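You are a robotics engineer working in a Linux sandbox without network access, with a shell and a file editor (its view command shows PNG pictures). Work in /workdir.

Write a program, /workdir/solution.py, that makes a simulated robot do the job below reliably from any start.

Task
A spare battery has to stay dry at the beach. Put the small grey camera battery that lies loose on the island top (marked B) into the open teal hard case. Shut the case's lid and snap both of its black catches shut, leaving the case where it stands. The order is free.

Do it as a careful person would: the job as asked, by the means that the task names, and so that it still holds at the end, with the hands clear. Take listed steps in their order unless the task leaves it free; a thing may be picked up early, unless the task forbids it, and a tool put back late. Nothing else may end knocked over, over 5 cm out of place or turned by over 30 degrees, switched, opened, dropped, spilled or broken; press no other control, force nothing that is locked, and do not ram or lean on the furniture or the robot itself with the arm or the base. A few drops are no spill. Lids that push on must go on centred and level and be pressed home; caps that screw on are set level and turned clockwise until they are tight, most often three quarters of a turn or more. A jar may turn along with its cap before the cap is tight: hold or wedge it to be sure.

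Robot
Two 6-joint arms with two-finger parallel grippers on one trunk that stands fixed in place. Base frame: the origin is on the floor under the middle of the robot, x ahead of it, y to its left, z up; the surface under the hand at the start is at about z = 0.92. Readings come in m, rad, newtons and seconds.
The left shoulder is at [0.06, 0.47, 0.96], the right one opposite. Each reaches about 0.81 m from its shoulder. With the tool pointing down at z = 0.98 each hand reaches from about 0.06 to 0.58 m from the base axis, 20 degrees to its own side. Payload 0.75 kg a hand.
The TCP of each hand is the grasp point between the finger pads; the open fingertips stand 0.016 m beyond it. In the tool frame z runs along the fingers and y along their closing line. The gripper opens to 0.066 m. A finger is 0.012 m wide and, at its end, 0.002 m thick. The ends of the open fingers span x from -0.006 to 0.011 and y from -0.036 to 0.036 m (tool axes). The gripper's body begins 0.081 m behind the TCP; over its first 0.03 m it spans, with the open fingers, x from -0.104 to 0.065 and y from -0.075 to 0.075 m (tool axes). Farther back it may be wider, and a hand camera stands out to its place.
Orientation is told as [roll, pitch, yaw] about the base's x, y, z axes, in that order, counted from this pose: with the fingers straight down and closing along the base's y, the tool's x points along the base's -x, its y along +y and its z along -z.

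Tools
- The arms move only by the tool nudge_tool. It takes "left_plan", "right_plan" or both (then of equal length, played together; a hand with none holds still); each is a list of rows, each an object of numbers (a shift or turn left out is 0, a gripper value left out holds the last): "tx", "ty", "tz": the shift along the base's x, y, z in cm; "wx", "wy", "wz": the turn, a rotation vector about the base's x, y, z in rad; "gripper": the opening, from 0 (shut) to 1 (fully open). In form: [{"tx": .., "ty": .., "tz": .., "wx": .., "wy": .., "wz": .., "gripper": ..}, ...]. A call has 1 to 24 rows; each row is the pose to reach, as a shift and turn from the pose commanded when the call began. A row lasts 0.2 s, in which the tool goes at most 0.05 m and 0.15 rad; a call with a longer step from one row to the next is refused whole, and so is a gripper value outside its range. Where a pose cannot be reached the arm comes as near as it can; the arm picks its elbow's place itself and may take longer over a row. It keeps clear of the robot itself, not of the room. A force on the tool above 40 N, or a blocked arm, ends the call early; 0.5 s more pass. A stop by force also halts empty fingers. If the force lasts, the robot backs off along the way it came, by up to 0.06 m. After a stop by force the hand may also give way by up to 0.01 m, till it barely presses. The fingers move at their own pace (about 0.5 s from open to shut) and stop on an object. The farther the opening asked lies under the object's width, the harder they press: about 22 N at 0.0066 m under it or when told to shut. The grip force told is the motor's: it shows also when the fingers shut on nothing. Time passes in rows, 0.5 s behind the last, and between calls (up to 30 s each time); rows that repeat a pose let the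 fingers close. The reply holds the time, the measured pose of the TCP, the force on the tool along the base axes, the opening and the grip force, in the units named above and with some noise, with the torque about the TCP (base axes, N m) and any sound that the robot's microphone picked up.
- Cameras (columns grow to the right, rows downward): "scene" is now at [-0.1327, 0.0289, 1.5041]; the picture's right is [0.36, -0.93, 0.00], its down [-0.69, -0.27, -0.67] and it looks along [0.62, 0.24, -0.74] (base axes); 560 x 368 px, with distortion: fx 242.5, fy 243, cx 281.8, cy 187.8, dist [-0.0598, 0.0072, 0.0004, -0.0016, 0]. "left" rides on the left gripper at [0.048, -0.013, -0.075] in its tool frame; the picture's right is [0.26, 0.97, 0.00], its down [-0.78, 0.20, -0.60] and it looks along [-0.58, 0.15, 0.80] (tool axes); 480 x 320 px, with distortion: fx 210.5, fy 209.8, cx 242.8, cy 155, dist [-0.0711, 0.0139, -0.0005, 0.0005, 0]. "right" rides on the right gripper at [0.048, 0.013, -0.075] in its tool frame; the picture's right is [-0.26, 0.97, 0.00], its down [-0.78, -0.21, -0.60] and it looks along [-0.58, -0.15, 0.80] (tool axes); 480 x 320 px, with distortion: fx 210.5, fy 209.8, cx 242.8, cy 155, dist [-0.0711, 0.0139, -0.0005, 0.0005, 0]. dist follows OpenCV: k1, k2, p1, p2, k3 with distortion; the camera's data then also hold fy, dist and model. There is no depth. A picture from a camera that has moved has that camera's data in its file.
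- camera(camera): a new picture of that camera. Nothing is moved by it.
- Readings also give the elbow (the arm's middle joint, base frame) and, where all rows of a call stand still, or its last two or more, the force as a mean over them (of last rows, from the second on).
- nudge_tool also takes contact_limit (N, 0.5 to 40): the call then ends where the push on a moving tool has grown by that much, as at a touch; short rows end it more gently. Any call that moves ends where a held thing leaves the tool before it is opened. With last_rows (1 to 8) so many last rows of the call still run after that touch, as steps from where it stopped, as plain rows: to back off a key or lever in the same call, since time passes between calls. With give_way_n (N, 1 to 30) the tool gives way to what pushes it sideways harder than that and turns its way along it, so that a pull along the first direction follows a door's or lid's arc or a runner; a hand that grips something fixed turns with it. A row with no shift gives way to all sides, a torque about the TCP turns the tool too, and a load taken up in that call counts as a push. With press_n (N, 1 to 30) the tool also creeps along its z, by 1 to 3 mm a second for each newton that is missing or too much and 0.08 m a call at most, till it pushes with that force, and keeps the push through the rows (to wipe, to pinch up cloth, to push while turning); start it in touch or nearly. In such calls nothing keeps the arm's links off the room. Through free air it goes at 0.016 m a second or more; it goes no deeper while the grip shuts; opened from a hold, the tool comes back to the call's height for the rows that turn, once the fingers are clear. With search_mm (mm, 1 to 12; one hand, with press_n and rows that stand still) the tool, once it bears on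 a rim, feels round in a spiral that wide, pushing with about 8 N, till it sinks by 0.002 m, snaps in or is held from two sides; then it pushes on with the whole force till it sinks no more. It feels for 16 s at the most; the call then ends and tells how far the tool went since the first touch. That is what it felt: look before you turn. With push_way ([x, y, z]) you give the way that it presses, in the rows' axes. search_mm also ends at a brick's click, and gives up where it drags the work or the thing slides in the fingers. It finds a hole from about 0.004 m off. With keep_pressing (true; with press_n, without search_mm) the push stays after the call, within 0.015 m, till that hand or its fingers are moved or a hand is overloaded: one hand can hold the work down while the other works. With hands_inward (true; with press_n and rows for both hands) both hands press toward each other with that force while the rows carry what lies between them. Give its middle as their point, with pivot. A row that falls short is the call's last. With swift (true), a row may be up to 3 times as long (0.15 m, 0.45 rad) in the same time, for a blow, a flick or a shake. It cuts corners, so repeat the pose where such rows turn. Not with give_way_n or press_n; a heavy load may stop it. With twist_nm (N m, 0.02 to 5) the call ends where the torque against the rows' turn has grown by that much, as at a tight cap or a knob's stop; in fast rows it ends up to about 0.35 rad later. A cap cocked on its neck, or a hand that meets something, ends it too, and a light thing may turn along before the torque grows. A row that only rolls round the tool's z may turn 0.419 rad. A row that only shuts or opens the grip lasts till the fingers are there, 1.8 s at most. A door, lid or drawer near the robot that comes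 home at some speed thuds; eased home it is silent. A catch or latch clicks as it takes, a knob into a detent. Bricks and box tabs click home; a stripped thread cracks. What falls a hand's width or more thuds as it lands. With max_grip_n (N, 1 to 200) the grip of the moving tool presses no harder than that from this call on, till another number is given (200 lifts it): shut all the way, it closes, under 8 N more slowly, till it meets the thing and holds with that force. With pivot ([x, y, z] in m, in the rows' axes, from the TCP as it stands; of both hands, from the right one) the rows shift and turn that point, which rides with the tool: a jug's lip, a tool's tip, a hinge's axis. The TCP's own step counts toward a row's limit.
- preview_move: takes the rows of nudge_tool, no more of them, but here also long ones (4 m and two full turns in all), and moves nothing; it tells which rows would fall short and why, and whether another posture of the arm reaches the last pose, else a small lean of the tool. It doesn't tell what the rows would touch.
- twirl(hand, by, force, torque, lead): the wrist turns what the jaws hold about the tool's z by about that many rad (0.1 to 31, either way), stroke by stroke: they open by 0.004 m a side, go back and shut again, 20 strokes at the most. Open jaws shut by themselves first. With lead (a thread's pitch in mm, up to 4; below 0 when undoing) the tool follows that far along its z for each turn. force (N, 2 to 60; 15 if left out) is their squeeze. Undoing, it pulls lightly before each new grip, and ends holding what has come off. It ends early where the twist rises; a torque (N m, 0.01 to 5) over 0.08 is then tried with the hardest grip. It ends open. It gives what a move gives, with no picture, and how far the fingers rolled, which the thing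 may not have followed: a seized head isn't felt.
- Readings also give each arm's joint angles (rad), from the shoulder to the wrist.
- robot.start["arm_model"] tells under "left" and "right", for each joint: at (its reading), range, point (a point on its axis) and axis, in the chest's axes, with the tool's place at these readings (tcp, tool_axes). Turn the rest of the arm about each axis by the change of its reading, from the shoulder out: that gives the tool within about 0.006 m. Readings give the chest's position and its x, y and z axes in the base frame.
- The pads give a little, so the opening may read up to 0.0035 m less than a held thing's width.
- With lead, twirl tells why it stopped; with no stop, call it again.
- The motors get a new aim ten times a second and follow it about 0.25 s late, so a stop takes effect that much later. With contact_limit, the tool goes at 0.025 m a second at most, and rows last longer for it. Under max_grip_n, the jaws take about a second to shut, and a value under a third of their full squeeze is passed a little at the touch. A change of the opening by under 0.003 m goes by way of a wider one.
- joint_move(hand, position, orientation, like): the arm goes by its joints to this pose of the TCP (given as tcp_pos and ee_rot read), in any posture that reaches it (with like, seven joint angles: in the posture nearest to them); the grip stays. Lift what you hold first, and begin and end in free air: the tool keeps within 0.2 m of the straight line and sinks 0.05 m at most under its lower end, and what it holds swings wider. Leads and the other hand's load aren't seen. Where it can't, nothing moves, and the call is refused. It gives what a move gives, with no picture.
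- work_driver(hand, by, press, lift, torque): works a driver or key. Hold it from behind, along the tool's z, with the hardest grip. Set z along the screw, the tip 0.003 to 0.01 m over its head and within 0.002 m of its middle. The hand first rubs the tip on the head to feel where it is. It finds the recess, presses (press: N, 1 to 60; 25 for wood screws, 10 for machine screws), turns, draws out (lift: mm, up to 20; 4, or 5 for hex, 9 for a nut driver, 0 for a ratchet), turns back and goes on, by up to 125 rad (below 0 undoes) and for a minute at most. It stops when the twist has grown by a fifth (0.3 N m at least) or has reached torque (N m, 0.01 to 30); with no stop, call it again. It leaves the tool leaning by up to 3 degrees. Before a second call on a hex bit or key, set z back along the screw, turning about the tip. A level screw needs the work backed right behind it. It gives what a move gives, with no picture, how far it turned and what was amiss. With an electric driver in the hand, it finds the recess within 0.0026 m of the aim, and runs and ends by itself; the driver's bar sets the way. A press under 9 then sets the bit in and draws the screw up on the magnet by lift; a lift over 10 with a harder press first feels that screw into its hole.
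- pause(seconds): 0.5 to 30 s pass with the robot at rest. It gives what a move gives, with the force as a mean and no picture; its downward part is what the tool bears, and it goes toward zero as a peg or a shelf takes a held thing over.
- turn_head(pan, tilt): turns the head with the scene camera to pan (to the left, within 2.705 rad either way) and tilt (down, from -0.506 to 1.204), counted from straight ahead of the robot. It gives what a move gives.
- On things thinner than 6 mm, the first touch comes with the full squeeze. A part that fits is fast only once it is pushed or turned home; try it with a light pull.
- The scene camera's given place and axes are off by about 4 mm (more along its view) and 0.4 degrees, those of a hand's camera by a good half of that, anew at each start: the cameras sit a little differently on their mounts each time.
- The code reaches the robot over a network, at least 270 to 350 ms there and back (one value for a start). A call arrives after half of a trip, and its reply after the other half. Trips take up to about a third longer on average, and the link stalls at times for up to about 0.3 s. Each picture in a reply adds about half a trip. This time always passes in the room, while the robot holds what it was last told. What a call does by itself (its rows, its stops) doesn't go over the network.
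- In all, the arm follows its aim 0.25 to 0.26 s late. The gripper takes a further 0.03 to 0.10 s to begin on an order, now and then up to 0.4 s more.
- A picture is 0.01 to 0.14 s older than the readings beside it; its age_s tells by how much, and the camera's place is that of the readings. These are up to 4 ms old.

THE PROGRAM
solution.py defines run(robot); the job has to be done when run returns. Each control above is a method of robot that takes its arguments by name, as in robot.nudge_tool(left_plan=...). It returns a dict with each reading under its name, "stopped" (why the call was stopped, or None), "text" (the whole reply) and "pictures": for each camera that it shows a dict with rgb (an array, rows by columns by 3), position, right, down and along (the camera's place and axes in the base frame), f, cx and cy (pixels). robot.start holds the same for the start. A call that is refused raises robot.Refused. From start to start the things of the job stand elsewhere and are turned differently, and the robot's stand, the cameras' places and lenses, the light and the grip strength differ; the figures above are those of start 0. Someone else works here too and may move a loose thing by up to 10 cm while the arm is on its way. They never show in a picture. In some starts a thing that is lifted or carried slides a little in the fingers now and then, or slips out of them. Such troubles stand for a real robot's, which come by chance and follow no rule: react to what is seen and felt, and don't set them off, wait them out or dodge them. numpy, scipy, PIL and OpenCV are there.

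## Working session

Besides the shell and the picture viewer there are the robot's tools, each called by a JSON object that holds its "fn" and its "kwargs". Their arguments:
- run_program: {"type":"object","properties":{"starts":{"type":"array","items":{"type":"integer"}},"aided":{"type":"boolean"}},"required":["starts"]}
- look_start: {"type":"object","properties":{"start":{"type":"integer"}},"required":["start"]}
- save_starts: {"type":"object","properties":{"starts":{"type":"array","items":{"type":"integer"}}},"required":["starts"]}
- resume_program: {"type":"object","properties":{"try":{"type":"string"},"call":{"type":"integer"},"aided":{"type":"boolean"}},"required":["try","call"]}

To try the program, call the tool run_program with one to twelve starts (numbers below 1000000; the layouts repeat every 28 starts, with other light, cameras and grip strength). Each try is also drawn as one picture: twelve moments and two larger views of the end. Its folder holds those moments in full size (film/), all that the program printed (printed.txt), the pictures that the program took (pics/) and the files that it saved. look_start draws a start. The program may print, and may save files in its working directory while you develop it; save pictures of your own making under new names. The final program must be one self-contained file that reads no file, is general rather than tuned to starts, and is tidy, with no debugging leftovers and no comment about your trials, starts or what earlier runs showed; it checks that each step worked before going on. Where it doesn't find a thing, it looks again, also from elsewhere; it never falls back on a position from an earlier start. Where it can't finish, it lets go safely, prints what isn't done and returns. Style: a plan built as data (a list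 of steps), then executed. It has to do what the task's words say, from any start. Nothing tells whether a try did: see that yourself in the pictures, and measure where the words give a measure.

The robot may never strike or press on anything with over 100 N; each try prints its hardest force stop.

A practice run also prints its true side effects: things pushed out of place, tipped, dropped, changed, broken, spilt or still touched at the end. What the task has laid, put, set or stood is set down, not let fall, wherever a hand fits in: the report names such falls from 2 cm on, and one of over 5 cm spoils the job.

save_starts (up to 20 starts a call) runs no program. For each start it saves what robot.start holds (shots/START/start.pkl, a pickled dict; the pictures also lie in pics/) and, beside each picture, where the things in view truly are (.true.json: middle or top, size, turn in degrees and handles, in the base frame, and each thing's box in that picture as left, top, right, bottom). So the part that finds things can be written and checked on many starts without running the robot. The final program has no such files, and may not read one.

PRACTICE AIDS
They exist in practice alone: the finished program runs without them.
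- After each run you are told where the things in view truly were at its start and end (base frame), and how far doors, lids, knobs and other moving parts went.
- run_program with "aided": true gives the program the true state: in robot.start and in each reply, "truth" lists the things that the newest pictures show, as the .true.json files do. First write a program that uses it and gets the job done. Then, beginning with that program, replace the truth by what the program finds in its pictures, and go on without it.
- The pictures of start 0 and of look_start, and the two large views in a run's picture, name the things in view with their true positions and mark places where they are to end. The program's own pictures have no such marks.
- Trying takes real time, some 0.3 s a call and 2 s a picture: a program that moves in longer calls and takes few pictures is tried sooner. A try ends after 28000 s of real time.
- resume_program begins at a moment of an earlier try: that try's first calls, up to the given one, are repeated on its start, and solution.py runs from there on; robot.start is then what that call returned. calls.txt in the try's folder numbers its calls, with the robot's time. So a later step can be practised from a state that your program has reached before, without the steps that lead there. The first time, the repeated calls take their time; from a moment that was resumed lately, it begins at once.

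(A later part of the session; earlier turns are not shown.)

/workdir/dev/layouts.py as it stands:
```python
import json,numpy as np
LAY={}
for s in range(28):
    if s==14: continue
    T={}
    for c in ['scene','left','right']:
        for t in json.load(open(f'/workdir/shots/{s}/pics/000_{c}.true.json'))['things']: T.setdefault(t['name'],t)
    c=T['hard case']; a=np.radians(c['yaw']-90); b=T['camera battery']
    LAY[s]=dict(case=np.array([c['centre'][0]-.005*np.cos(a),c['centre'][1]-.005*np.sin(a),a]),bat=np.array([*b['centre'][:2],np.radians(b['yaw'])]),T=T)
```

View /workdir/dev/m.png

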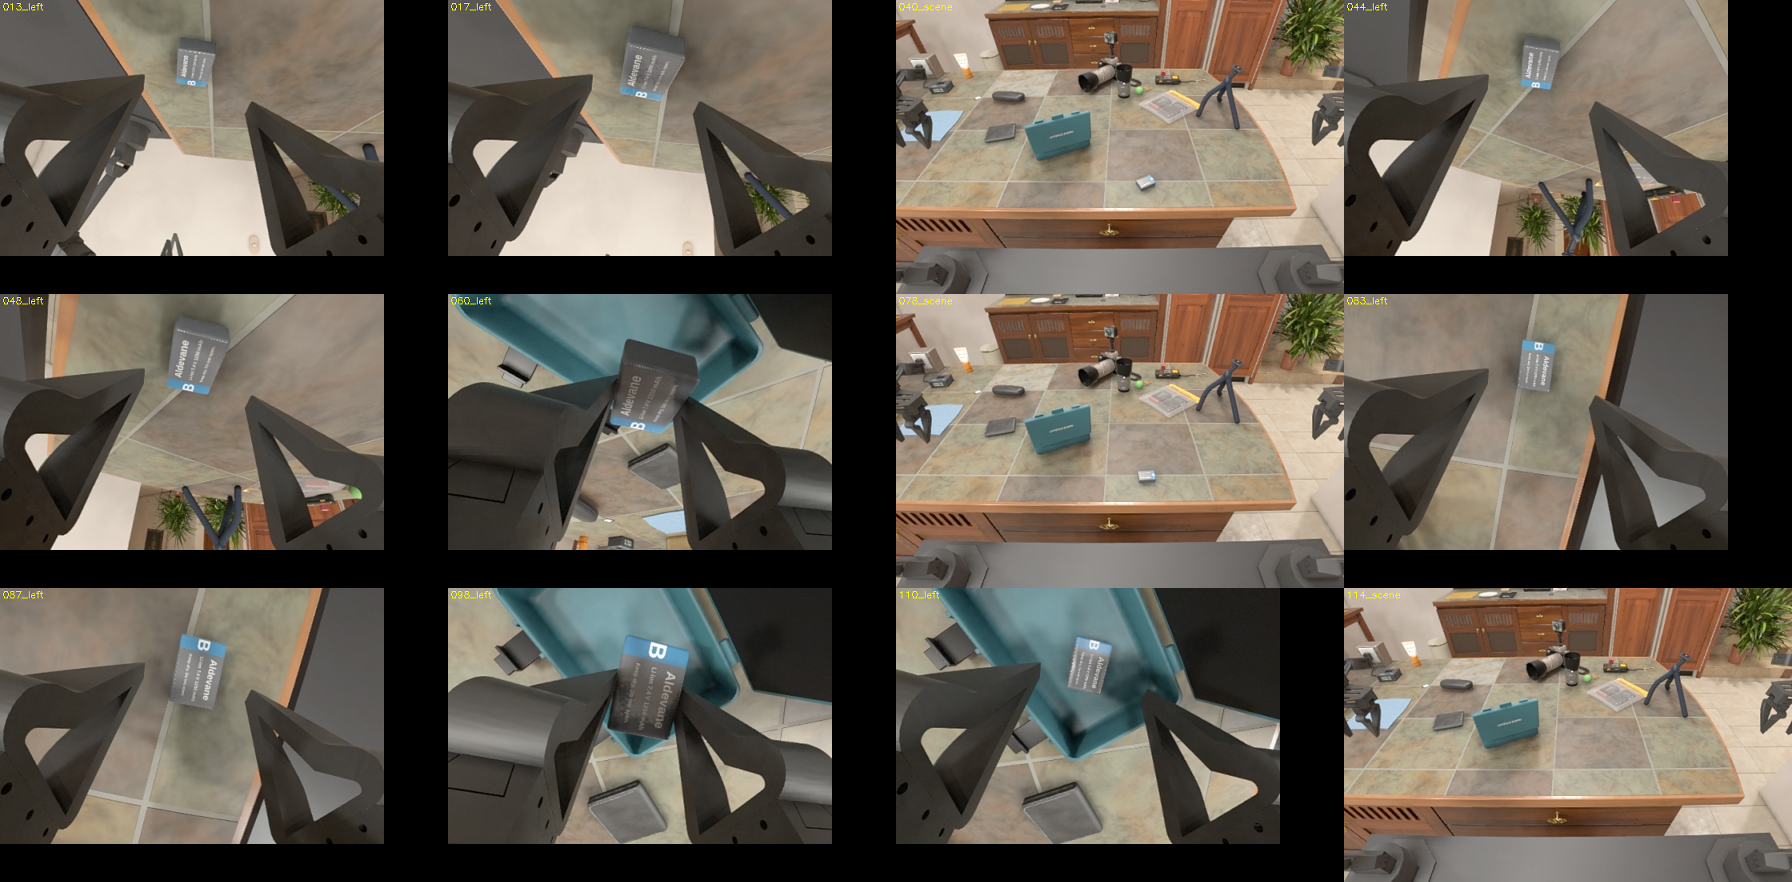

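```bash
cd /workdir; ls; cmp solution.py dev/final_024.py && echo same; wc -l solution.py dev/src/*.py; ls runs | tail -12
```

```text
__pycache__
dev
pics
runs
shots
solution.py
start0
same
  1493 solution.py
   145 dev/src/a_geometry.py
   145 dev/src/b_models.py
   381 dev/src/c_vision.py
   296 dev/src/d_planning.py
   149 dev/src/e_arm.py
   377 dev/src/f_job.py
  2986 total
023_start2807
023_start2812
023_start2817
023_start2819
023_start2824
023_start2826
024_start5600
024_start5612
024_start5615
024_start5625
024_start8400
024_start8425
```

```bash
cd /workdir; cat dev/src/f_job.py
```

```text
# ---------------------------------------------------------------------------- looking

LOOKOUT_POINTS = [(x, y, TABLE) for y in (-0.1, 0.12, -0.3, 0.34) for x in (0.55, 0.36)]
RAISED_CATCH, SHUT = radians(46), radians(7)


class Workplace:
    """The robot's arms and cameras, and what they have found out so far."""

    def __init__(self, robot):
        self.robot, self.belief = robot, Belief()
        self.arms = [Arm(robot, side, self.belief) for side in ("left", "right")]
        self.overview, self.stance = None, STANCES[0]
        self.case_found = False
        self.close_looks = []  # whether each close look since the last grip showed the battery
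        self.battery_astray = False  # gripped, and not known to have been set down
        self.battery_stowed = False

    @property
    def case(self):
        return Case(self.belief.values[Belief.CASE])

    @property
    def boxes(self):
        return self.case.boxes() if self.case_found else [(shift(z=TABLE + 0.2), TABLE_BOX[1])]

    @property
    def battery(self):
        return standing_at(self.belief.values[Belief.BATTERY]) @ self.stance

    def set_angle(self, link, angle):
        self.belief.replace(Belief.CASE[2 + link], angle, 0.05)

    def park(self, but=None):
        for arm in self.arms:
            if arm is not but:
                arm.park(self.boxes)

    def approach(self, path, frame):
        """Bring the path's arm, with the other one parked, to the first pose of the path."""
        if not np.isfinite(path.cost):
            raise Setback("neither arm can get at it")
        arm = path.arm
        self.park(but=arm)
        arm.tried.append(arm.posture(frame @ path.poses[0]))
        arm.go_to(arm.tried[-1], self.boxes, path.opening if arm.grasp is None else None)
        return arm

    def picture(self, arm=None):
        """A new picture from an arm's camera or, without an arm, from the head's."""
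        name = arm.side if arm else "scene"
        picture = Picture(self.robot.camera(camera=name)["pictures"][name])
        said = picture.pose
        if arm:
            readings = joint_angles(arm.shoulder, said @ inverse(arm.nominal_mount))
            travelled = min(np.abs(readings - arm.last_seen).max(), 1.0)
            self.belief.loosen(arm.part, (0.15 + travelled) * np.repeat([0.005, 0.012], 3))
            arm.last_seen = readings
            picture.pose_at = lambda v: tool_pose(arm.shoulder, readings + v[arm.part]) @ arm.mount
            for side in (1, -1):
                finger = np.vstack(finger_rings(arm.width, side)[:2])
                picture.hide(apply(said @ inverse(arm.mount), finger), 5)
            if arm.grasp is not None:
                picture.hide(apply(said @ inverse(arm.mount), arm.load), 12)
        else:
            picture.pose_at = lambda v: said @ moved(v[Belief.HEAD])
        picture.pose = picture.pose_at(self.belief.values)
        return picture

    def lookouts(self, points):
        """Pictures from the hands' cameras, looking down on one point after another."""
        for point in points:
            path = best_of(look_down(arm, point, self.boxes) for arm in self.arms)
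            if np.isfinite(path.cost):
                yield self.picture(self.approach(path, shift(*point)))

    def search_case(self, picture):
        """Look for the case all over a picture; say whether it was found."""
        known = self.case.values
        if self.case_found:
            guesses = rough_cases(picture, known[2] + degrees_from(-60, 60, 10),
                                  degrees_from(0, 120, 20), known[4:])[:3] + [self.case]
        else:
            guesses = rough_cases(picture, degrees_from(0, 350, 10), [OPEN_LID], [OPEN_CATCH] * 2)
        fits = []
        for guess in guesses[:4]:
            trial = deepcopy(self.belief)
            trial.replace(Belief.CASE, guess.values, [0.02, 0.02, 0.2, 0.15, 0.03, 0.03])
            fits.append(fit_case(picture, trial.values, trial.spread, (6, 6, 4, 3, 2, 2)))
        return self.accept(picture, fits, 0.7)

    def accept(self, picture, fits, least):
        """Take over the best of some fits of the case, if it is good enough."""
        quality, values, spread = max(fits, key=lambda fit: fit[0], default=(0, None, None))
        if quality >= least:
            self.belief.values, self.belief.spread, self.case_found = values, spread, True
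        picture.pose = picture.pose_at(self.belief.values)
        return quality >= least

    def survey(self):
        """With both arms out of the way, find the case from the head or else from the hands."""
        self.park()
        self.overview = self.picture()
        if not (self.search_case(self.overview)
                or any(map(self.search_case, self.lookouts(LOOKOUT_POINTS)))):
            raise Setback("the case is not to be seen")

    def match_case(self, picture):
        """Fit the case near its known place in a hand camera's picture; say whether it fits."""
        self.belief.loosen(Belief.CASE[:3], [0.002, 0.002, 0.01])
        fits = [fit_case(picture, self.belief.values, self.belief.spread, reaches)
                for reaches in ((40, 20, 12, 8, 5, 3, 3), (10, 8, 5, 3, 3))]
        return self.accept(picture, fits, 0.55)

    def sight_case(self, arm, needed=True):
        """Place the hand against the case by its own camera; returns the picture."""
        before, picture = self.case.pose, self.picture(arm)
        in_view = Outline(picture, self.case).is_teal.sum() > 80
        if not self.match_case(picture) and (needed or in_view):
            raise Setback("the case is not where it was")
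        if apart(before, self.case.pose) > 0.025:
            raise Setback("the case has been moved")
        return picture

    def sight_catch(self, arm, link, felt):
        """Read a catch's angle from a hand's camera; if it is hidden, go by what was felt."""
        angle = catch_angle(self.sight_case(arm), self.case, link)
        self.set_angle(link, felt if angle is None or abs(angle - felt) < radians(12) else angle)

    def see_battery(self, picture, wanted, close=False):
        """Find the battery's label in a picture; say whether it was found."""
        finds = [(*find_label(picture, wanted, stance, close), stance)
                 for stance in (STANCES if self.battery_astray else STANCES[:1])]
        score, label, stance = max(finds, key=lambda find: find[0] + 0.05 * (find is finds[0]))
        if label is None:
            return False
        move, turn = difference(self.battery @ LABEL, label)
        expected = close and np.linalg.norm(move[:2]) < 0.03 and np.linalg.norm(turn) < 0.25
        if score < (0.55 if expected else 0.7):
            return False
        if expected:
            self.belief.loosen(Belief.BATTERY, [0.006, 0.006, 0.05])
        else:
            foot = label @ inverse(stance @ LABEL)
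            values = np.r_[foot[:2, 3], np.arctan2(foot[Y, X], foot[X, X])]
            self.belief.replace(Belief.BATTERY, values, [0.05, 0.05, 0.5])
        self.stance, seen = stance, inverse(picture.pose) @ label
        ray, distance = unit(seen[:3, 3]), np.linalg.norm(seen[:3, 3])

        def misfit(v):
            face = standing_at(v[Belief.BATTERY]) @ stance @ LABEL
            move, turn = difference(seen, inverse(picture.pose_at(v)) @ face)
            across = move - ray * (ray @ move)
            return np.r_[across / (0.004 * distance), close * (ray @ move) / (0.02 * distance),
                         turn @ picture.pose[Z, :3] / 0.03]

        belief = self.belief
        belief.values, belief.spread = solve(misfit, belief.values, belief.values, belief.spread, 1)
        return True

    def in_tray(self, point):
        x, y, _ = apply(inverse(self.case.pose), [point])[0]
        return abs(x) < 0.06 and abs(y) < 0.095

    def on_table(self, point):
        return 0.15 < point[X] < 0.85 and abs(point[Y]) < 0.6 and not self.in_tray(point)

    def find_battery(self):
        """Look for the battery from the head, unless that has misled twice, then from the hands."""
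        if self.close_looks and self.close_looks[-1]:
            return
        if self.close_looks.count(False) < 2 and self.see_battery(self.overview, self.on_table):
            return
        tray = self.case.pose[:3, 3]
        hidden = tray + 0.2 * unit((tray - self.overview.pose[:3, 3]) * [1, 1, 0])
        for picture in self.lookouts([tray] * self.battery_astray + [hidden] + LOOKOUT_POINTS):
            if self.match_case(picture) and self.battery_astray:
                self.battery_stowed = shows_in_tray(picture, self.case)
            if self.battery_stowed or self.see_battery(picture, self.on_table):
                return
        raise Setback("the battery is not to be seen")

    def sight_battery(self, arm):
        """Place the hand against the battery by its own camera."""
        before, picture = self.battery, self.picture(arm)
        self.close_looks.append(self.see_battery(
            picture, lambda spot: apart(before, shift(*spot)) < 0.08, close=True))
        if not self.close_looks[-1]:
            raise Setback("the battery is not where it was")
        move, turn = difference(before, self.battery)
        if np.linalg.norm(move) > 0.025 or np.linalg.norm(turn) > 0.25:
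            raise Setback("the battery has been moved")


# ---------------------------------------------------------------------------- the steps

def get_ready(place):
    """Park the arms, learn where the hands' cameras sit, and find the case."""
    place.park()
    for arm in place.arms:
        pictures = [Picture(place.robot.start["pictures"][arm.side]), place.picture(arm)]
        arm.mount = camera_on_hand(pictures, arm.nominal_mount)
    place.robot.turn_head(pan=0.0, tilt=0.75)
    place.survey()


def check_hold(arm):
    if arm.grasp is None:
        raise Setback("the battery is not between the fingers")


def take_battery(place, arm, grasp):
    _, near, gripping = poses = pick_up(GRASPS[grasp])
    place.approach(Path(arm, poses, FULL_OPENING, 0.0), place.battery)
    place.sight_battery(arm)
    arm.glide(place.battery @ near, step=0.04)
    place.sight_battery(arm)
    place.close_looks, place.battery_astray = [], True
    arm.settle(place.battery @ near)
    arm.glide(place.battery @ gripping, touching=True)
    arm.grip(0.0)
    if abs(arm.width - GRASP_WIDTHS[grasp]) > 0.008:
        raise Setback("the fingers have not closed squarely on the battery")
    arm.grasp = grasp
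    arm.glide(shift(z=0.03) @ arm.pose, step=0.04)
    check_hold(arm)


def set_battery_down(place, path, to_tray):
    arm = place.approach(path, place.case.pose if to_tray else np.eye(4))
    check_hold(arm)
    if to_tray:
        place.sight_case(arm, needed=False)
    above, _, down = (place.case.pose if to_tray else np.eye(4)) @ path.poses
    arm.settle(above)
    arm.glide(shift(z=0.012) @ down, step=0.02)
    check_hold(arm)
    arm.glide(shift(z=-0.003) @ down, step=0.02, touching=True)
    arm.grasp, place.battery_astray = None, to_tray
    arm.grip(path.opening)
    arm.glide(above, step=0.025)
    arm.grip(FULL_OPENING)
    if to_tray:
        place.battery_stowed = shows_in_tray(place.sight_case(arm), place.case)


def move_battery(place):
    """Carry the battery into the tray or, first, to where the other arm can take it on."""
    place.find_battery()
    if place.battery_stowed:
        return
    spots = bare_spots(place.overview, place.battery[:3, 3])
    farther = np.max([np.linalg.norm(spots - arm.shoulder, axis=1) for arm in place.arms], axis=0)
    grasp, path, to_tray = battery_trip(place.arms, place.case, place.battery,
                                        spots[np.argsort(farther)[:40]])
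    if grasp is None:
        raise Setback("neither arm can get at the battery")
    take_battery(place, path.arm, grasp)
    set_battery_down(place, path, to_tray)
    place.survey()


def shut_lid(place):
    path = best_of(lid_sweep(arm, place.case, by_edge)
                   for arm in place.arms for by_edge in (False, True))
    arm = place.approach(path, place.case.pose)
    place.sight_case(arm, needed=False)
    _, ready, *sweep = place.case.pose @ path.poses
    arm.glide(ready, step=0.03)
    arm.settle(ready)
    arm.follow([arm.posture(pose) for pose in sweep], pace=0.008, touching=True)
    arm.glide(backed_off(sweep[-1], 0.04, 0.02), step=0.08)
    place.survey()


def close_in(place, path):
    """Come to a path's second pose, with a look at the case from its first and from there."""
    arm = place.approach(path, place.case.pose)
    place.sight_case(arm)
    arm.glide(place.case.pose @ path.poses[1], step=0.03)
    place.sight_case(arm)
    arm.settle(place.case.pose @ path.poses[1])
    return arm


def raise_catch(place):
    paths = {link: best_of(catch_lift(arm, place.case, link, opening)
                           for arm in place.arms for opening in (0.045, FULL_OPENING))
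             for link in CATCHES if place.case.angle(link) > RAISED_CATCH}
    link = min(paths, key=lambda link: paths[link].cost)
    arm = close_in(place, paths[link])
    far, _, under, _, risen = place.case.pose @ paths[link].poses
    arm.glide(under)
    arm.glide(risen, step=0.012)
    arm.glide(far, step=0.08)
    place.sight_catch(arm, link, felt=radians(22))


def snap_catch(place):
    link = min((link for link in CATCHES if place.case.angle(link) > SHUT), key=place.case.angle)
    path = best_of(catch_pinch(arm, place.case, link) for arm in place.arms)
    arm, (far, near, standing) = close_in(place, path), path.poses
    case = place.case.pose
    arm.glide(case @ shift(z=0.004) @ standing)
    for width in PINCH_WIDTHS:
        pressing = case @ shift(z=-0.008) @ pinching(standing, width)
        arm.follow([arm.posture(pressing)], 0.005, width, touching=True)
        if (clicked := arm.clicked) or arm.squeeze > 12:
            break
    wider = min(arm.width + 0.012, FULL_OPENING)
    arm.follow([arm.posture(case @ pinching(near, wider))], 0.008, wider, touching=True)
    arm.follow([arm.posture(case @ far)], opening=FULL_OPENING)
    place.belief.loosen(Belief.CASE[:3], [0.005, 0.005, 0.03])
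    place.sight_catch(arm, link, felt=0.0 if clicked else OPEN_CATCH)


def catches_within(angle, count):
    return lambda place: sum(place.case.angle(link) <= angle for link in CATCHES) >= count


def hands_are_clear(place):
    return all(arm.parked for arm in place.arms)


def recover(place):
    """Put a held battery back, draw the hands away, and look at the table afresh."""
    for arm in place.arms:
        if arm.grasp is not None:
            places = table_places(np.array([[*place.battery[:2, 3], TABLE]]))
            path = onto_table(arm, place.case, arm.grasp, places, np.zeros(len(places)))
            set_battery_down(place, path, to_tray=False)
        elif not arm.parked:
            arm.grip(min(arm.width + 0.012, FULL_OPENING))
            with suppress(Setback):
                arm.glide(backed_off(arm.pose, 0.04, 0.01), step=0.08)
    place.survey()


# ---------------------------------------------------------------------------- the plan

@dataclass
class Step:
    what: str
    do: callable
    is_done: callable
    tries: int = 5


def attempt(place, what, do):
    """Do something; say whether it went without a setback."""
    try:
        do(place)
    except (Setback, place.robot.Refused, ValueError) as setback:
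        print(f"Trying to {what}: {setback}.")
        return False
    return True


def run(robot):
    plan = [
        Step("find the case", get_ready, lambda place: place.case_found, 2),
        Step("put the battery into the case", move_battery, lambda place: place.battery_stowed, 10),
        Step("shut the lid", shut_lid, lambda place: place.case.angle(LID) < SHUT),
        Step("raise one catch", raise_catch, catches_within(RAISED_CATCH, 1)),
        Step("snap one catch shut", snap_catch, catches_within(SHUT, 1)),
        Step("raise the other catch", raise_catch, catches_within(RAISED_CATCH, 2)),
        Step("snap the other catch shut", snap_catch, catches_within(SHUT, 2)),
        Step("take the hands away", Workplace.park, hands_are_clear)]
    place = Workplace(robot)
    while (left := [step for step in plan if not step.is_done(place)]) and left[0].tries:
        step = left[0]
        step.tries -= 1
        if not attempt(place, step.what, step.do):
            any(attempt(place, "draw back", recover) for _ in range(3))
    if left:
        attempt(place, "take the hands away", Workplace.park)
    print("Not done: " + "; ".join(step.what for step in left) if left else "The job is done.")
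```

```bash
cd /workdir; cat dev/src/d_planning.py
```

```text
# ---------------------------------------------------------------------------- choosing moves

@dataclass
class Path:
    """Tool poses for one arm, in the frame of the thing they are meant for."""
    arm: object = None
    poses: np.ndarray = None
    opening: float = 0.0
    cost: float = np.inf


def best_of(paths):
    return min([Path(), *paths], key=lambda path: path.cost)


def strain(joints):
    """Cost of postures along the last axis but one: a stretched arm, a joint at its limit."""
    room = np.minimum(joints - JOINT_LOW, JOINT_HIGH - joints).min(axis=(-1, -2))
    jump = np.abs(np.diff(joints, axis=-2)).max(axis=(-1, -2), initial=0)
    stretch = np.maximum(1.0 - joints[..., 2].min(axis=-1), 0) / 0.25
    cost = stretch ** 2 + 0.05 * np.abs(joints[..., 0, 3] + joints[..., 0, 5])
    return np.where((room > 0.1) & (jump < 0.8), cost, np.inf)


def gap(points, boxes):
    """Least distance between each set of points and any of the boxes."""
    return np.min([box_distance(points, *box).min(axis=-1) for box in boxes], axis=0)


def body_gap(arm, joints, boxes):
    """Clearance of the arm and of the hand behind its fingers from the boxes and the table."""
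    palm = apply(tool_pose(arm.shoulder, joints), arm.palm)
    balls, boxes = arm_balls(arm.shoulder, joints), boxes + [TABLE_BOX]
    return np.minimum(gap(palm, boxes), gap(balls, boxes) - ARM_RADIUS)


def tightness(clearance, least, ample):
    """Cost of a clearance: nothing when ample, growing as it shrinks, endless under the least."""
    cost = 3 * (np.maximum(ample - clearance, 0) / (ample - least)) ** 2
    return np.where(clearance < least, np.inf, cost)


def rate(arm, poses, costs, fingers, obstacles, only_best=True):
    """Add reach and clearance to the costs of candidate paths (candidates, stages, 4, 4).

    obstacles holds for each stage the boxes that the fingers and that the body must miss.
    A path costs more where the arm has begun one before, so that a new try goes another way.
    With only_best, candidates that cannot be the best are left at an endless cost.
    """
    joints = joint_angles(arm.shoulder, poses)
    costs = costs + strain(joints) + sum(
        np.exp(-np.sum((joints[:, 0] - posture) ** 2, axis=-1) / 0.06) for posture in arm.tried)
    order, totals = np.argsort(costs)[:np.isfinite(costs).sum()], np.full(len(costs), np.inf)
    for start in range(0, len(order), 60):
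        some = order[start:start + 60]
        if only_best and costs[some[0]] >= totals.min():
            break
        crowding = np.zeros(len(some))
        for stage, (for_fingers, for_body) in reversed(list(enumerate(obstacles))):
            crowding = np.maximum(crowding, tightness(
                body_gap(arm, joints[some, stage], for_body), 0.008, 0.035) + tightness(
                gap(apply(poses[some, stage], fingers), for_fingers), 0.003, 0.016))
            some, crowding = some[np.isfinite(crowding)], crowding[np.isfinite(crowding)]
        totals[some] = costs[some] + crowding
    return totals


def choose(arm, frame, poses, costs, opening, obstacles, load=np.zeros((0, 3))):
    fingers = np.vstack([finger_points(opening), load])
    totals = rate(arm, frame @ poses, costs, fingers, obstacles)
    return Path(arm, poses[totals.argmin()], opening, totals.min())


def stages(*poses):
    return np.stack(poses, axis=-3)


def backed_off(poses, back, up=0.0):
    return shift(z=up) @ poses @ shift(z=-back)


def look_down(arm, point, boxes):
    """The hand's camera sees a point of the table past the fingertips."""
    heading, lean, distance = grid(degrees_from(-90, 90, 15), degrees_from(0, 50, 10), [0.2, 0.28])
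    poses = stages(leaning(heading, lean) @ shift(0.2 * distance, 0, -distance))
    return choose(arm, shift(*point), poses, 2 * lean ** 2, FULL_OPENING, [(boxes, boxes)])


def all_grasps():
    """Tool poses in the battery's frame that grip it, their costs and the widths gripped."""
    turn, lean = grid(np.radians([0, 20, 90, 160, 180, 200, 270, 340]), degrees_from(-50, 50, 10))
    lengthwise = np.abs(np.sin(turn)) > 0.9
    poses = leaning(turn, lean) @ shift(*-TIP) @ shift(z=0.006)
    costs = 1.5 * lengthwise + 2 * np.sin(2 * turn) ** 2 + np.where(lean > 0, 1.5, 1) * lean ** 2
    return poses, costs, np.where(lengthwise, BATTERY_SIZE[X], BATTERY_SIZE[Y])


GRASPS, GRASP_COSTS, GRASP_WIDTHS = all_grasps()


def pick_up(grasps):
    """Stages of a grasp: two looks at the battery on the way down, then the grip."""
    return stages(backed_off(grasps @ shift(x=0.015), 0.09, 0.02),
                  backed_off(grasps, 0.025, 0.018), grasps)


def rate_pick_ups(arm, case, batteries, which):
    """Costs of the given grasps (columns) on the battery in each of the given poses (rows)."""
    poses = (batteries[:, None, None] @ pick_up(GRASPS[which])).reshape(-1, 3, 4, 4)
    costs = rate(arm, poses, np.tile(GRASP_COSTS[which], len(batteries)),
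                 finger_points(FULL_OPENING), [(case.boxes(), case.boxes())] * 3, only_best=False)
    return costs.reshape(len(batteries), -1)


def put_down(arm, case, grasp, frame, places, costs, height):
    """The best way to lower the gripped battery onto one of the places, from a height."""
    index, tilt = grid(range(len(places)), degrees_from(-30, 30, 15))
    hinge = GRASPS[grasp, :3, Y]
    tipped = np.tile(np.eye(4), (len(tilt), 1, 1))
    tipped[:, :3, :3] = Rotation.from_rotvec(np.outer(tilt, hinge)).as_matrix()
    lowest = apply(tipped, BATTERY_POINTS)[..., Z].min(axis=1)
    tools = places[index.astype(int)] @ shift(z=-lowest) @ tipped @ GRASPS[grasp]
    poses = stages(*(shift(z=part * height) @ tools for part in (1, 0.5, 0)))
    return choose(arm, frame, poses, costs[index.astype(int)] + 6 * tilt ** 2,
                  min(GRASP_WIDTHS[grasp] + 0.016, FULL_OPENING),
                  [(case.boxes(), case.boxes())] * 3, apply(inverse(GRASPS[grasp]), BATTERY_POINTS))


def into_tray(arm, case, grasp):
    x, y, heading = grid([-0.02, 0, 0.02], np.arange(-0.06, 0.061, 0.03), degrees_from(0, 345, 15))
    places = shift(x, y, TRAY_FLOOR) @ spin(Z, heading)
    return put_down(arm, case, grasp, case.pose, places, 3 * np.hypot(x, y), 0.07)


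def table_places(spots):
    index, heading = grid(range(len(spots)), degrees_from(0, 345, 15))
    return shift(*spots[index.astype(int)].T) @ spin(Z, heading)


def onto_table(arm, case, grasp, places, costs):
    return put_down(arm, case, grasp, np.eye(4), places, costs, 0.03)


def handover_costs(arm, case, places):
    """For each place on the table, what it costs this arm to bring the battery on from there."""
    which = np.flatnonzero(GRASPS[:, Y, Y] > 0.99)
    onward = [into_tray(arm, case, grasp).cost for grasp in which]
    costs = (rate_pick_ups(arm, case, places @ STANCES[0], which) + onward).min(axis=1)
    return np.tile(costs.reshape(-1, 2, 12).min(axis=1), 2).ravel()


def battery_trip(arms, case, battery, spots):
    """The best grasp and the way on from it: into the tray, or to where the other arm reaches.

    Returns the grasp's number, the path that puts the battery down, and whether into the tray.
    """
    everything = np.arange(len(GRASPS))
    pick_costs = {arm: rate_pick_ups(arm, case, battery[None], everything)[0] for arm in arms}
    best, best_cost = (None, Path(), False), np.inf
    for to_tray, extra in ((True, 0), (False, 2.5)):
        for arm, other in (arms, arms[::-1]):
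            costs = pick_costs[arm] + extra
            if costs.min() >= best_cost or not (to_tray or len(spots)):
                continue
            if not to_tray:
                places = table_places(spots)
                onward = (handover_costs(other, case, places)
                          + 3 * np.linalg.norm(places[:, :3, 3] - battery[:3, 3], axis=1))
            for grasp in np.argsort(costs)[:24]:
                if costs[grasp] >= best_cost:
                    break
                path = (into_tray(arm, case, grasp) if to_tray
                        else onto_table(arm, case, grasp, places, onward))
                if costs[grasp] + path.cost < best_cost:
                    best, best_cost = (grasp, path, to_tray), costs[grasp] + path.cost
    return best


def lid_sweep(arm, case, by_edge):
    """Shut fingers carry the lid round its hinge until it drops.

    They push on its back or, by_edge, reach over from the front and draw it along by its top edge.
    """
    lid = case.angle(LID)
    last = max(lid - radians(50), radians(7))
    if by_edge:
        y, heading, lean, roll = grid([-0.085, 0.085], degrees_from(150, 210, 10),
                                      degrees_from(40, 70, 5), [0, pi])
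        axes, costs = leaning(heading, lean, roll), 2 + lean ** 2
        upward = axes[:, :3, X] * np.sign(axes[:, Z, X, None])
        offset, radius = 0.022 * axes[:, :3, Z] + 0.005 * upward, LID_LENGTH
        angles = np.linspace(lid + radians(5), last, 6)
    else:
        y, heading, lean, roll = grid([-0.07, -0.035, 0, 0.035, 0.07], degrees_from(0, 345, 15),
                                      np.radians([0, 20, 35, 50, 65, 80]), degrees_from(0, 270, 90))
        axes, offset, radius = leaning(heading, lean, roll), np.zeros(3), 0.105
        against = np.maximum(-axes[:, :3, Z] @ [np.sin(lid), 0, -np.cos(lid)], 0)
        costs = 12 * against ** 2 + 0.5 * lean ** 2 + 5 * np.abs(y)
        angles = np.linspace(lid + radians(28), last, 6)
    hand = shift(y=y) @ shift(*offset.T) @ axes @ shift(*-TIP)
    sweep = [HINGE @ shift(radius * np.cos(a), 0, radius * np.sin(a)) @ hand for a in angles]
    ready = shift(z=0.03 * by_edge) @ sweep[0]
    tray = case.boxes(without=[LID])
    obstacles = [(case.boxes(), case.boxes())] * 2
    for angle in np.minimum(angles, lid):
        swing = np.arange(angle, 0, -0.3) if angle < LID_FALLS else [angle, angle - 0.12]
        lids = [case.with_angle(LID, lower).boxes((TRAY,) + CATCHES)[::2] for lower in swing]
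        obstacles.append((tray, sum(lids, tray)))
    poses = stages(backed_off(ready, 0.05, 0.02), ready, *sweep)
    return choose(arm, case.pose, poses, costs, 0.0, obstacles)


def catch_lift(arm, case, link, opening):
    """The lower of the open fingers slides under a catch from its side, and rises past it.

    To keep a stretched arm's wrist low, the hand may lean over further as it rises.
    """
    side, slant, lean, roll, further = grid(
        [1, -1], degrees_from(-25, 45, 5), degrees_from(35, 65, 5), [pi / 2, -pi / 2], [0, 0.25])
    heading = side * (pi / 2 + slant)
    axes = leaning(heading, lean, roll)
    lower_tip = TIP + np.outer(np.sign(-axes[:, Z, Y]), [0, opening / 2, 0])
    under, rising, risen = (
        shift(0.104 - 0.004 * np.sin(slant), CATCH_Y[link] + 0.002 * side, 0.008 + 0.06 * part)
        @ leaning(heading, lean + further * part, roll) @ shift(*-lower_tip.T)
        for part in (0, 0.5, 1))
    poses = stages(backed_off(under, 0.07, 0.03), backed_off(under, 0.04), under, rising, risen)
    camera_faces_case = axes[:, X, X] > 0
    costs = 3 * (lean - radians(55)) ** 2 + slant ** 2 + 2 * further + 1.0 * ~camera_faces_case
    obstacles = [(case.boxes(), case.boxes())] * 2 + [(case.boxes([link]), case.boxes())] * 3
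    return choose(arm, case.pose, poses, costs, opening, obstacles)


PINCH_WIDTHS = np.arange(FULL_OPENING, 0.025, -0.005)


def pinching(pose, width):
    """The tool's pose at a narrower opening, with the finger on the lid still in its place."""
    outward = np.sign(pose[..., X, Y])
    return pose @ shift(y=outward * (width - FULL_OPENING) / 2)


def catch_pinch(arm, case, link):
    """One fingertip stands on the lid while the other presses the raised catch home."""
    slant, dip, lean, roll = grid(degrees_from(-25, 25, 12.5), np.radians([16, 22, 30]),
                                  degrees_from(-45, 45, 7.5), [pi / 2, -pi / 2])
    axes = spin(Z, slant) @ spin(Y, dip) @ spin(X, lean)
    y = CATCH_Y[link] - apply(axes, [[0.04, 0, 0.012]])[:, 0, Y]
    standing = (shift(0.048, y, LID_TOP + 0.005 * np.abs(np.sin(lean))) @ axes
                @ shift(x=FULL_OPENING / 2) @ FINGERS_DOWN @ spin(Z, roll) @ shift(*-TIP))
    poses = stages(backed_off(standing, 0.05, 0.04), backed_off(standing, 0.0, 0.02), standing)
    camera_below = np.maximum(-standing[:, Z, X], 0)
    costs = 6 * slant ** 2 + 3 * lean ** 2 + 10 * (dip - radians(19)) ** 2 + camera_below
    others = [box for other in CATCHES if other != link
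              for box in case.boxes(without=(TRAY, LID, link))]
    return choose(arm, case.pose, poses, costs, FULL_OPENING, [(others, case.boxes())] * 3)


def route(arm, goal, boxes, fingers, loaded):
    """Joint angles that lead to a goal clear of the boxes; low over the table when loaded."""
    ends = np.array([arm.joints, goal])
    tools = tool_pose(arm.shoulder, ends)
    outward = unit((tools[:, :3, 3] - arm.shoulder) * [1, 1, 0])
    first, second, height = grid([0, 0.08, 0.16, 0.26], [0, 0.08, 0.16, 0.26],
                                 [0, 0.06, 0.09, 0.13, 0.18, 0.24, 0.3])
    corners = [np.tile(ends[0], (len(height), 1))]
    for tool, way, inward in zip(tools, outward, (first, second)):
        rise = np.maximum(TABLE + height - tool[Z, 3], 0)
        corners.append(joint_angles(
            arm.shoulder, shift(-inward * way[X], -inward * way[Y], rise) @ tool))
    corners = np.stack(corners + [np.tile(goal, (len(height), 1))], axis=1)
    corners[:, 1:3] = np.clip(corners[:, 1:3], JOINT_LOW + 0.05, JOINT_HIGH - 0.05)
    joints = np.concatenate([np.linspace(corners[:, leg], corners[:, leg + 1], count, axis=1)[:, 1:]
                             for leg, count in enumerate((6, 15, 6))], axis=1)
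    places = tool_pose(arm.shoulder, joints)[..., :3, 3]
    costs = (3 * np.linalg.norm(np.diff(places, axis=1), axis=-1).sum(axis=1)
             + 10 * loaded * (places[..., Z].max(axis=1) - TABLE))

    def clearance(postures):
        tips = apply(tool_pose(arm.shoulder, postures), fingers)
        table = tips[..., Z].min(axis=-1) - TABLE + 0.015
        return np.minimum(np.minimum(gap(tips, boxes), table), body_gap(arm, postures, boxes))

    least = min(clearance(ends).min() - 0.003, 0.015)
    best, best_cost = None, np.inf
    for index in np.argsort(costs):
        if costs[index] >= best_cost:
            break
        cost = costs[index] + 2 * tightness(clearance(joints[index]), least, 0.045).mean()
        if cost < best_cost:
            best, best_cost = corners[index, 1:], cost
    if best is None:
        raise Setback("there is no clear way for the arm")
    return best
```

```bash
cd /workdir; cat dev/src/e_arm.py; cat dev/tp.py; cat runs/024_start8400/printed.txt; ls runs/024_start8400
```

```text
# ---------------------------------------------------------------------------- what is known

class Belief:
    """One Gaussian estimate of the things' places and of the errors in the robot's readings."""
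    CASE, BATTERY, HEAD = np.arange(6), np.arange(6, 9), np.arange(9, 15)
    JOINTS = {"left": np.arange(15, 21), "right": np.arange(21, 27)}

    def __init__(self):
        joints = [0.012, 0.015, 0.02, 0.035, 0.035, 0.035]
        self.values = np.zeros(27)
        self.spread = np.diag(np.square([1.0] * 9 + [0.003] * 3 + [0.006] * 3 + joints * 2))

    def loosen(self, part, amounts):
        self.spread[part, part] += np.square(amounts)

    def replace(self, part, values, amounts):
        self.values[part] = values
        self.spread[part, :] = self.spread[:, part] = 0
        self.loosen(part, amounts)


# ---------------------------------------------------------------------------- moving an arm

DEAD_BAND = np.array([0.002, 0.013, 0.006, 0.002, 0.002, 0.002])
PARKED = np.array([0.0, -0.45, 1.6, 0.0, 1.95, 0.0])


class Arm:
    """One arm. Its moves make up for the errors of its readings and for its joints' friction."""

    def __init__(self, robot, side, belief):
        start = robot.start
        self.robot, self.side, self.belief, self.part = robot, side, belief, Belief.JOINTS[side]
        self.shoulder = np.add(start["chest position"], start["arm_model"][side]["point"][1])
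        self.read(start)
        self.command, self.asked, self.last_seen = self.read_pose, self.readings, self.readings
        self.sag, self.way = np.zeros(6), np.zeros(6)
        self.parked, self.grasp, self.tried = False, None, []
        self.nominal_mount = inverse(self.read_pose) @ Picture(start["pictures"][side]).pose
        self.mount, self.palm = self.nominal_mount, palm_points(self.nominal_mount)

    def read(self, reply):
        turn = Rotation.from_euler("xyz", reply[f"{self.side}_ee_rot"]).as_matrix()
        self.read_pose = pose_of(turn, reply[f"{self.side}_tcp_pos"]) @ FINGERS_DOWN
        self.readings = joint_angles(self.shoulder, self.read_pose)
        self.width = reply[f"{self.side}_grip_width"]
        self.squeeze = reply[f"{self.side}_grip_force"]
        self.clicked = "click" in reply["text"]
        if self.width < 0.012:
            self.grasp = None

    @property
    def joints(self):
        return self.readings + self.belief.values[self.part]

    @property
    def pose(self):
        return tool_pose(self.shoulder, self.joints)

    @property
    def load(self):
        """The corners of the held battery in the tool frame; none if the hand is empty."""
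        if self.grasp is None:
            return np.zeros((0, 3))
        return apply(inverse(GRASPS[self.grasp]), BATTERY_POINTS)

    def posture(self, pose):
        joints = joint_angles(self.shoulder, pose)
        if np.any((joints < JOINT_LOW) | (joints > JOINT_HIGH)):
            raise Setback(f"the {self.side} arm does not reach that far")
        return joints

    def send(self, poses, opening):
        """Command these tool poses, one a row."""
        for first in range(0, len(poses), 24):
            some, plan = np.array(poses[first:first + 24]), []
            for move, turn in zip(*difference(self.command, some)):
                plan.append(dict(zip(("tx", "ty", "tz", "wx", "wy", "wz"),
                                     np.r_[100 * move, turn].tolist())))
                if opening is not None:
                    plan[-1]["gripper"] = float(np.clip(opening / FULL_OPENING, 0, 1))
            reply = self.robot.nudge_tool(**{f"{self.side}_plan": plan})
            self.read(reply)
            self.command, self.parked = some[-1], False
            if reply["stopped"] or "out of reach" in reply["text"]:
                self.command, self.asked = self.read_pose, self.readings
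                raise Setback(reply["stopped"] or f"the {self.side} arm fell short")

    def rows_between(self, start, end, pace):
        move, turn = difference(*(tool_pose(self.shoulder, np.linspace(start, end, 9)[part])
                                  for part in (slice(8), slice(1, 9))))
        count = 8 * max(np.linalg.norm(move, axis=1).max() / pace,
                        np.linalg.norm(turn, axis=1).max() / 0.13)
        steps = np.linspace(start, end, int(count + 0.95) + 1)[1:]
        return list(tool_pose(self.shoulder, steps))

    def follow(self, postures, pace=0.04, opening=None, touching=False):
        """Go through postures, each leg straight in the joints, at most pace metres a row.

        A joint that turns back is first led across its dead band. Unless the hand is touching
        something, what the joints fall short by is taken for sag and made up for from then on.
        """
        aim, rows = joint_angles(self.shoulder, self.command), []
        for posture in postures:
            wanted = posture - self.belief.values[self.part]
            change = wanted - self.asked
            self.way = np.where(np.abs(change) > 0.002, np.sign(change), self.way)
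            lead = self.sag + self.way * DEAD_BAND
            rows += self.rows_between(aim, self.asked + lead, 0.04)
            rows += self.rows_between(self.asked + lead, wanted + lead, pace)
            aim, self.asked = wanted + lead, wanted
        self.send(rows or [self.command], opening)
        if not touching:
            self.sag = np.clip(self.sag + self.asked - self.readings, -0.05, 0.05)
            self.asked = self.readings

    def settle(self, pose):
        for _ in range(3):
            if apart(self.pose, pose) > 0.002:
                self.follow([self.posture(pose)], pace=0.015)

    def glide(self, pose, step=0.015, touching=False):
        """Go straight to a pose in short calls, each of which corrects the one before."""
        start, (move, turn) = self.pose, difference(self.pose, pose)
        for part in np.linspace(0, 1, int(apart(start, pose) / step) + 2)[1:]:
            next_pose = pose_of(Rotation.from_rotvec(part * turn).as_matrix() @ start[:3, :3],
                                start[:3, 3] + part * move)
            self.follow([self.posture(next_pose)], step / 2, touching=touching and part == 1)
            if apart(self.pose, next_pose) > 0.02:
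                raise Setback(f"something is in the way of the {self.side} hand")

    def grip(self, opening):
        self.send([self.command], opening)

    def go_to(self, goal, boxes, opening=None):
        """Travel clear of the boxes to a posture; from the parking place, swing round first."""
        if self.parked:
            self.follow([np.r_[goal[0], PARKED[1:]]], opening=opening)
        fingers = np.vstack([finger_points(max(self.width, opening or 0)), self.load])
        loaded = self.grasp is not None
        self.follow(route(self, goal, boxes, fingers, loaded), 0.025 if loaded else 0.04, opening)

    def park(self, boxes):
        if not self.parked:
            self.go_to(np.r_[self.joints[0], PARKED[1:]], boxes)
            self.follow([PARKED], opening=FULL_OPENING if self.grasp is None else None)
            self.parked = True


import glob,sys,pickle,time
for f in sorted(glob.glob('/workdir/dev/src/[a-d]_*.py')): exec(open(f).read())
exec(open('/workdir/dev/layouts.py').read())
np.set_printoptions(precision=2,suppress=True,linewidth=170)
class FA:
    def __init__(s,side):
        s.side=side; s.shoulder=np.array([.06,.47 if side=='left' else -.47,.96]); d=pickle.load(open('/workdir/shots/0/start.pkl','rb'))
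        tool=pose_of(Rotation.from_euler('xyz',d[side+'_ee_rot']).as_matrix(),d[side+'_tcp_pos'])@FINGERS_DOWN
        s.mount=inverse(tool)@Picture(d['pictures'][side]).pose; s.palm=palm_points(s.mount)
ARMS=[FA('left'),FA('right')]
def desc(p,frame):
    if not np.isfinite(p.cost): return '   -- none --          '
    T=p.poses[-1]; z=T[:3,2]; q=joint_angles(p.arm.shoulder,frame@p.poses)
    return '%s c%4.1f h%4.0f l%2.0f e%.2f o%2.0f'%(p.arm.side[0].upper(),p.cost,np.degrees(np.arctan2(z[1],z[0])),np.degrees(np.arccos(-z[2])),q[:,2].min(),p.opening*1e3)
Trying to put the battery into the case: there is no clear way for the arm.
Trying to put the battery into the case: the case is not where it was.
The job is done.
calls.txt
film
film.png
pics
printed.txt
solution.py
```

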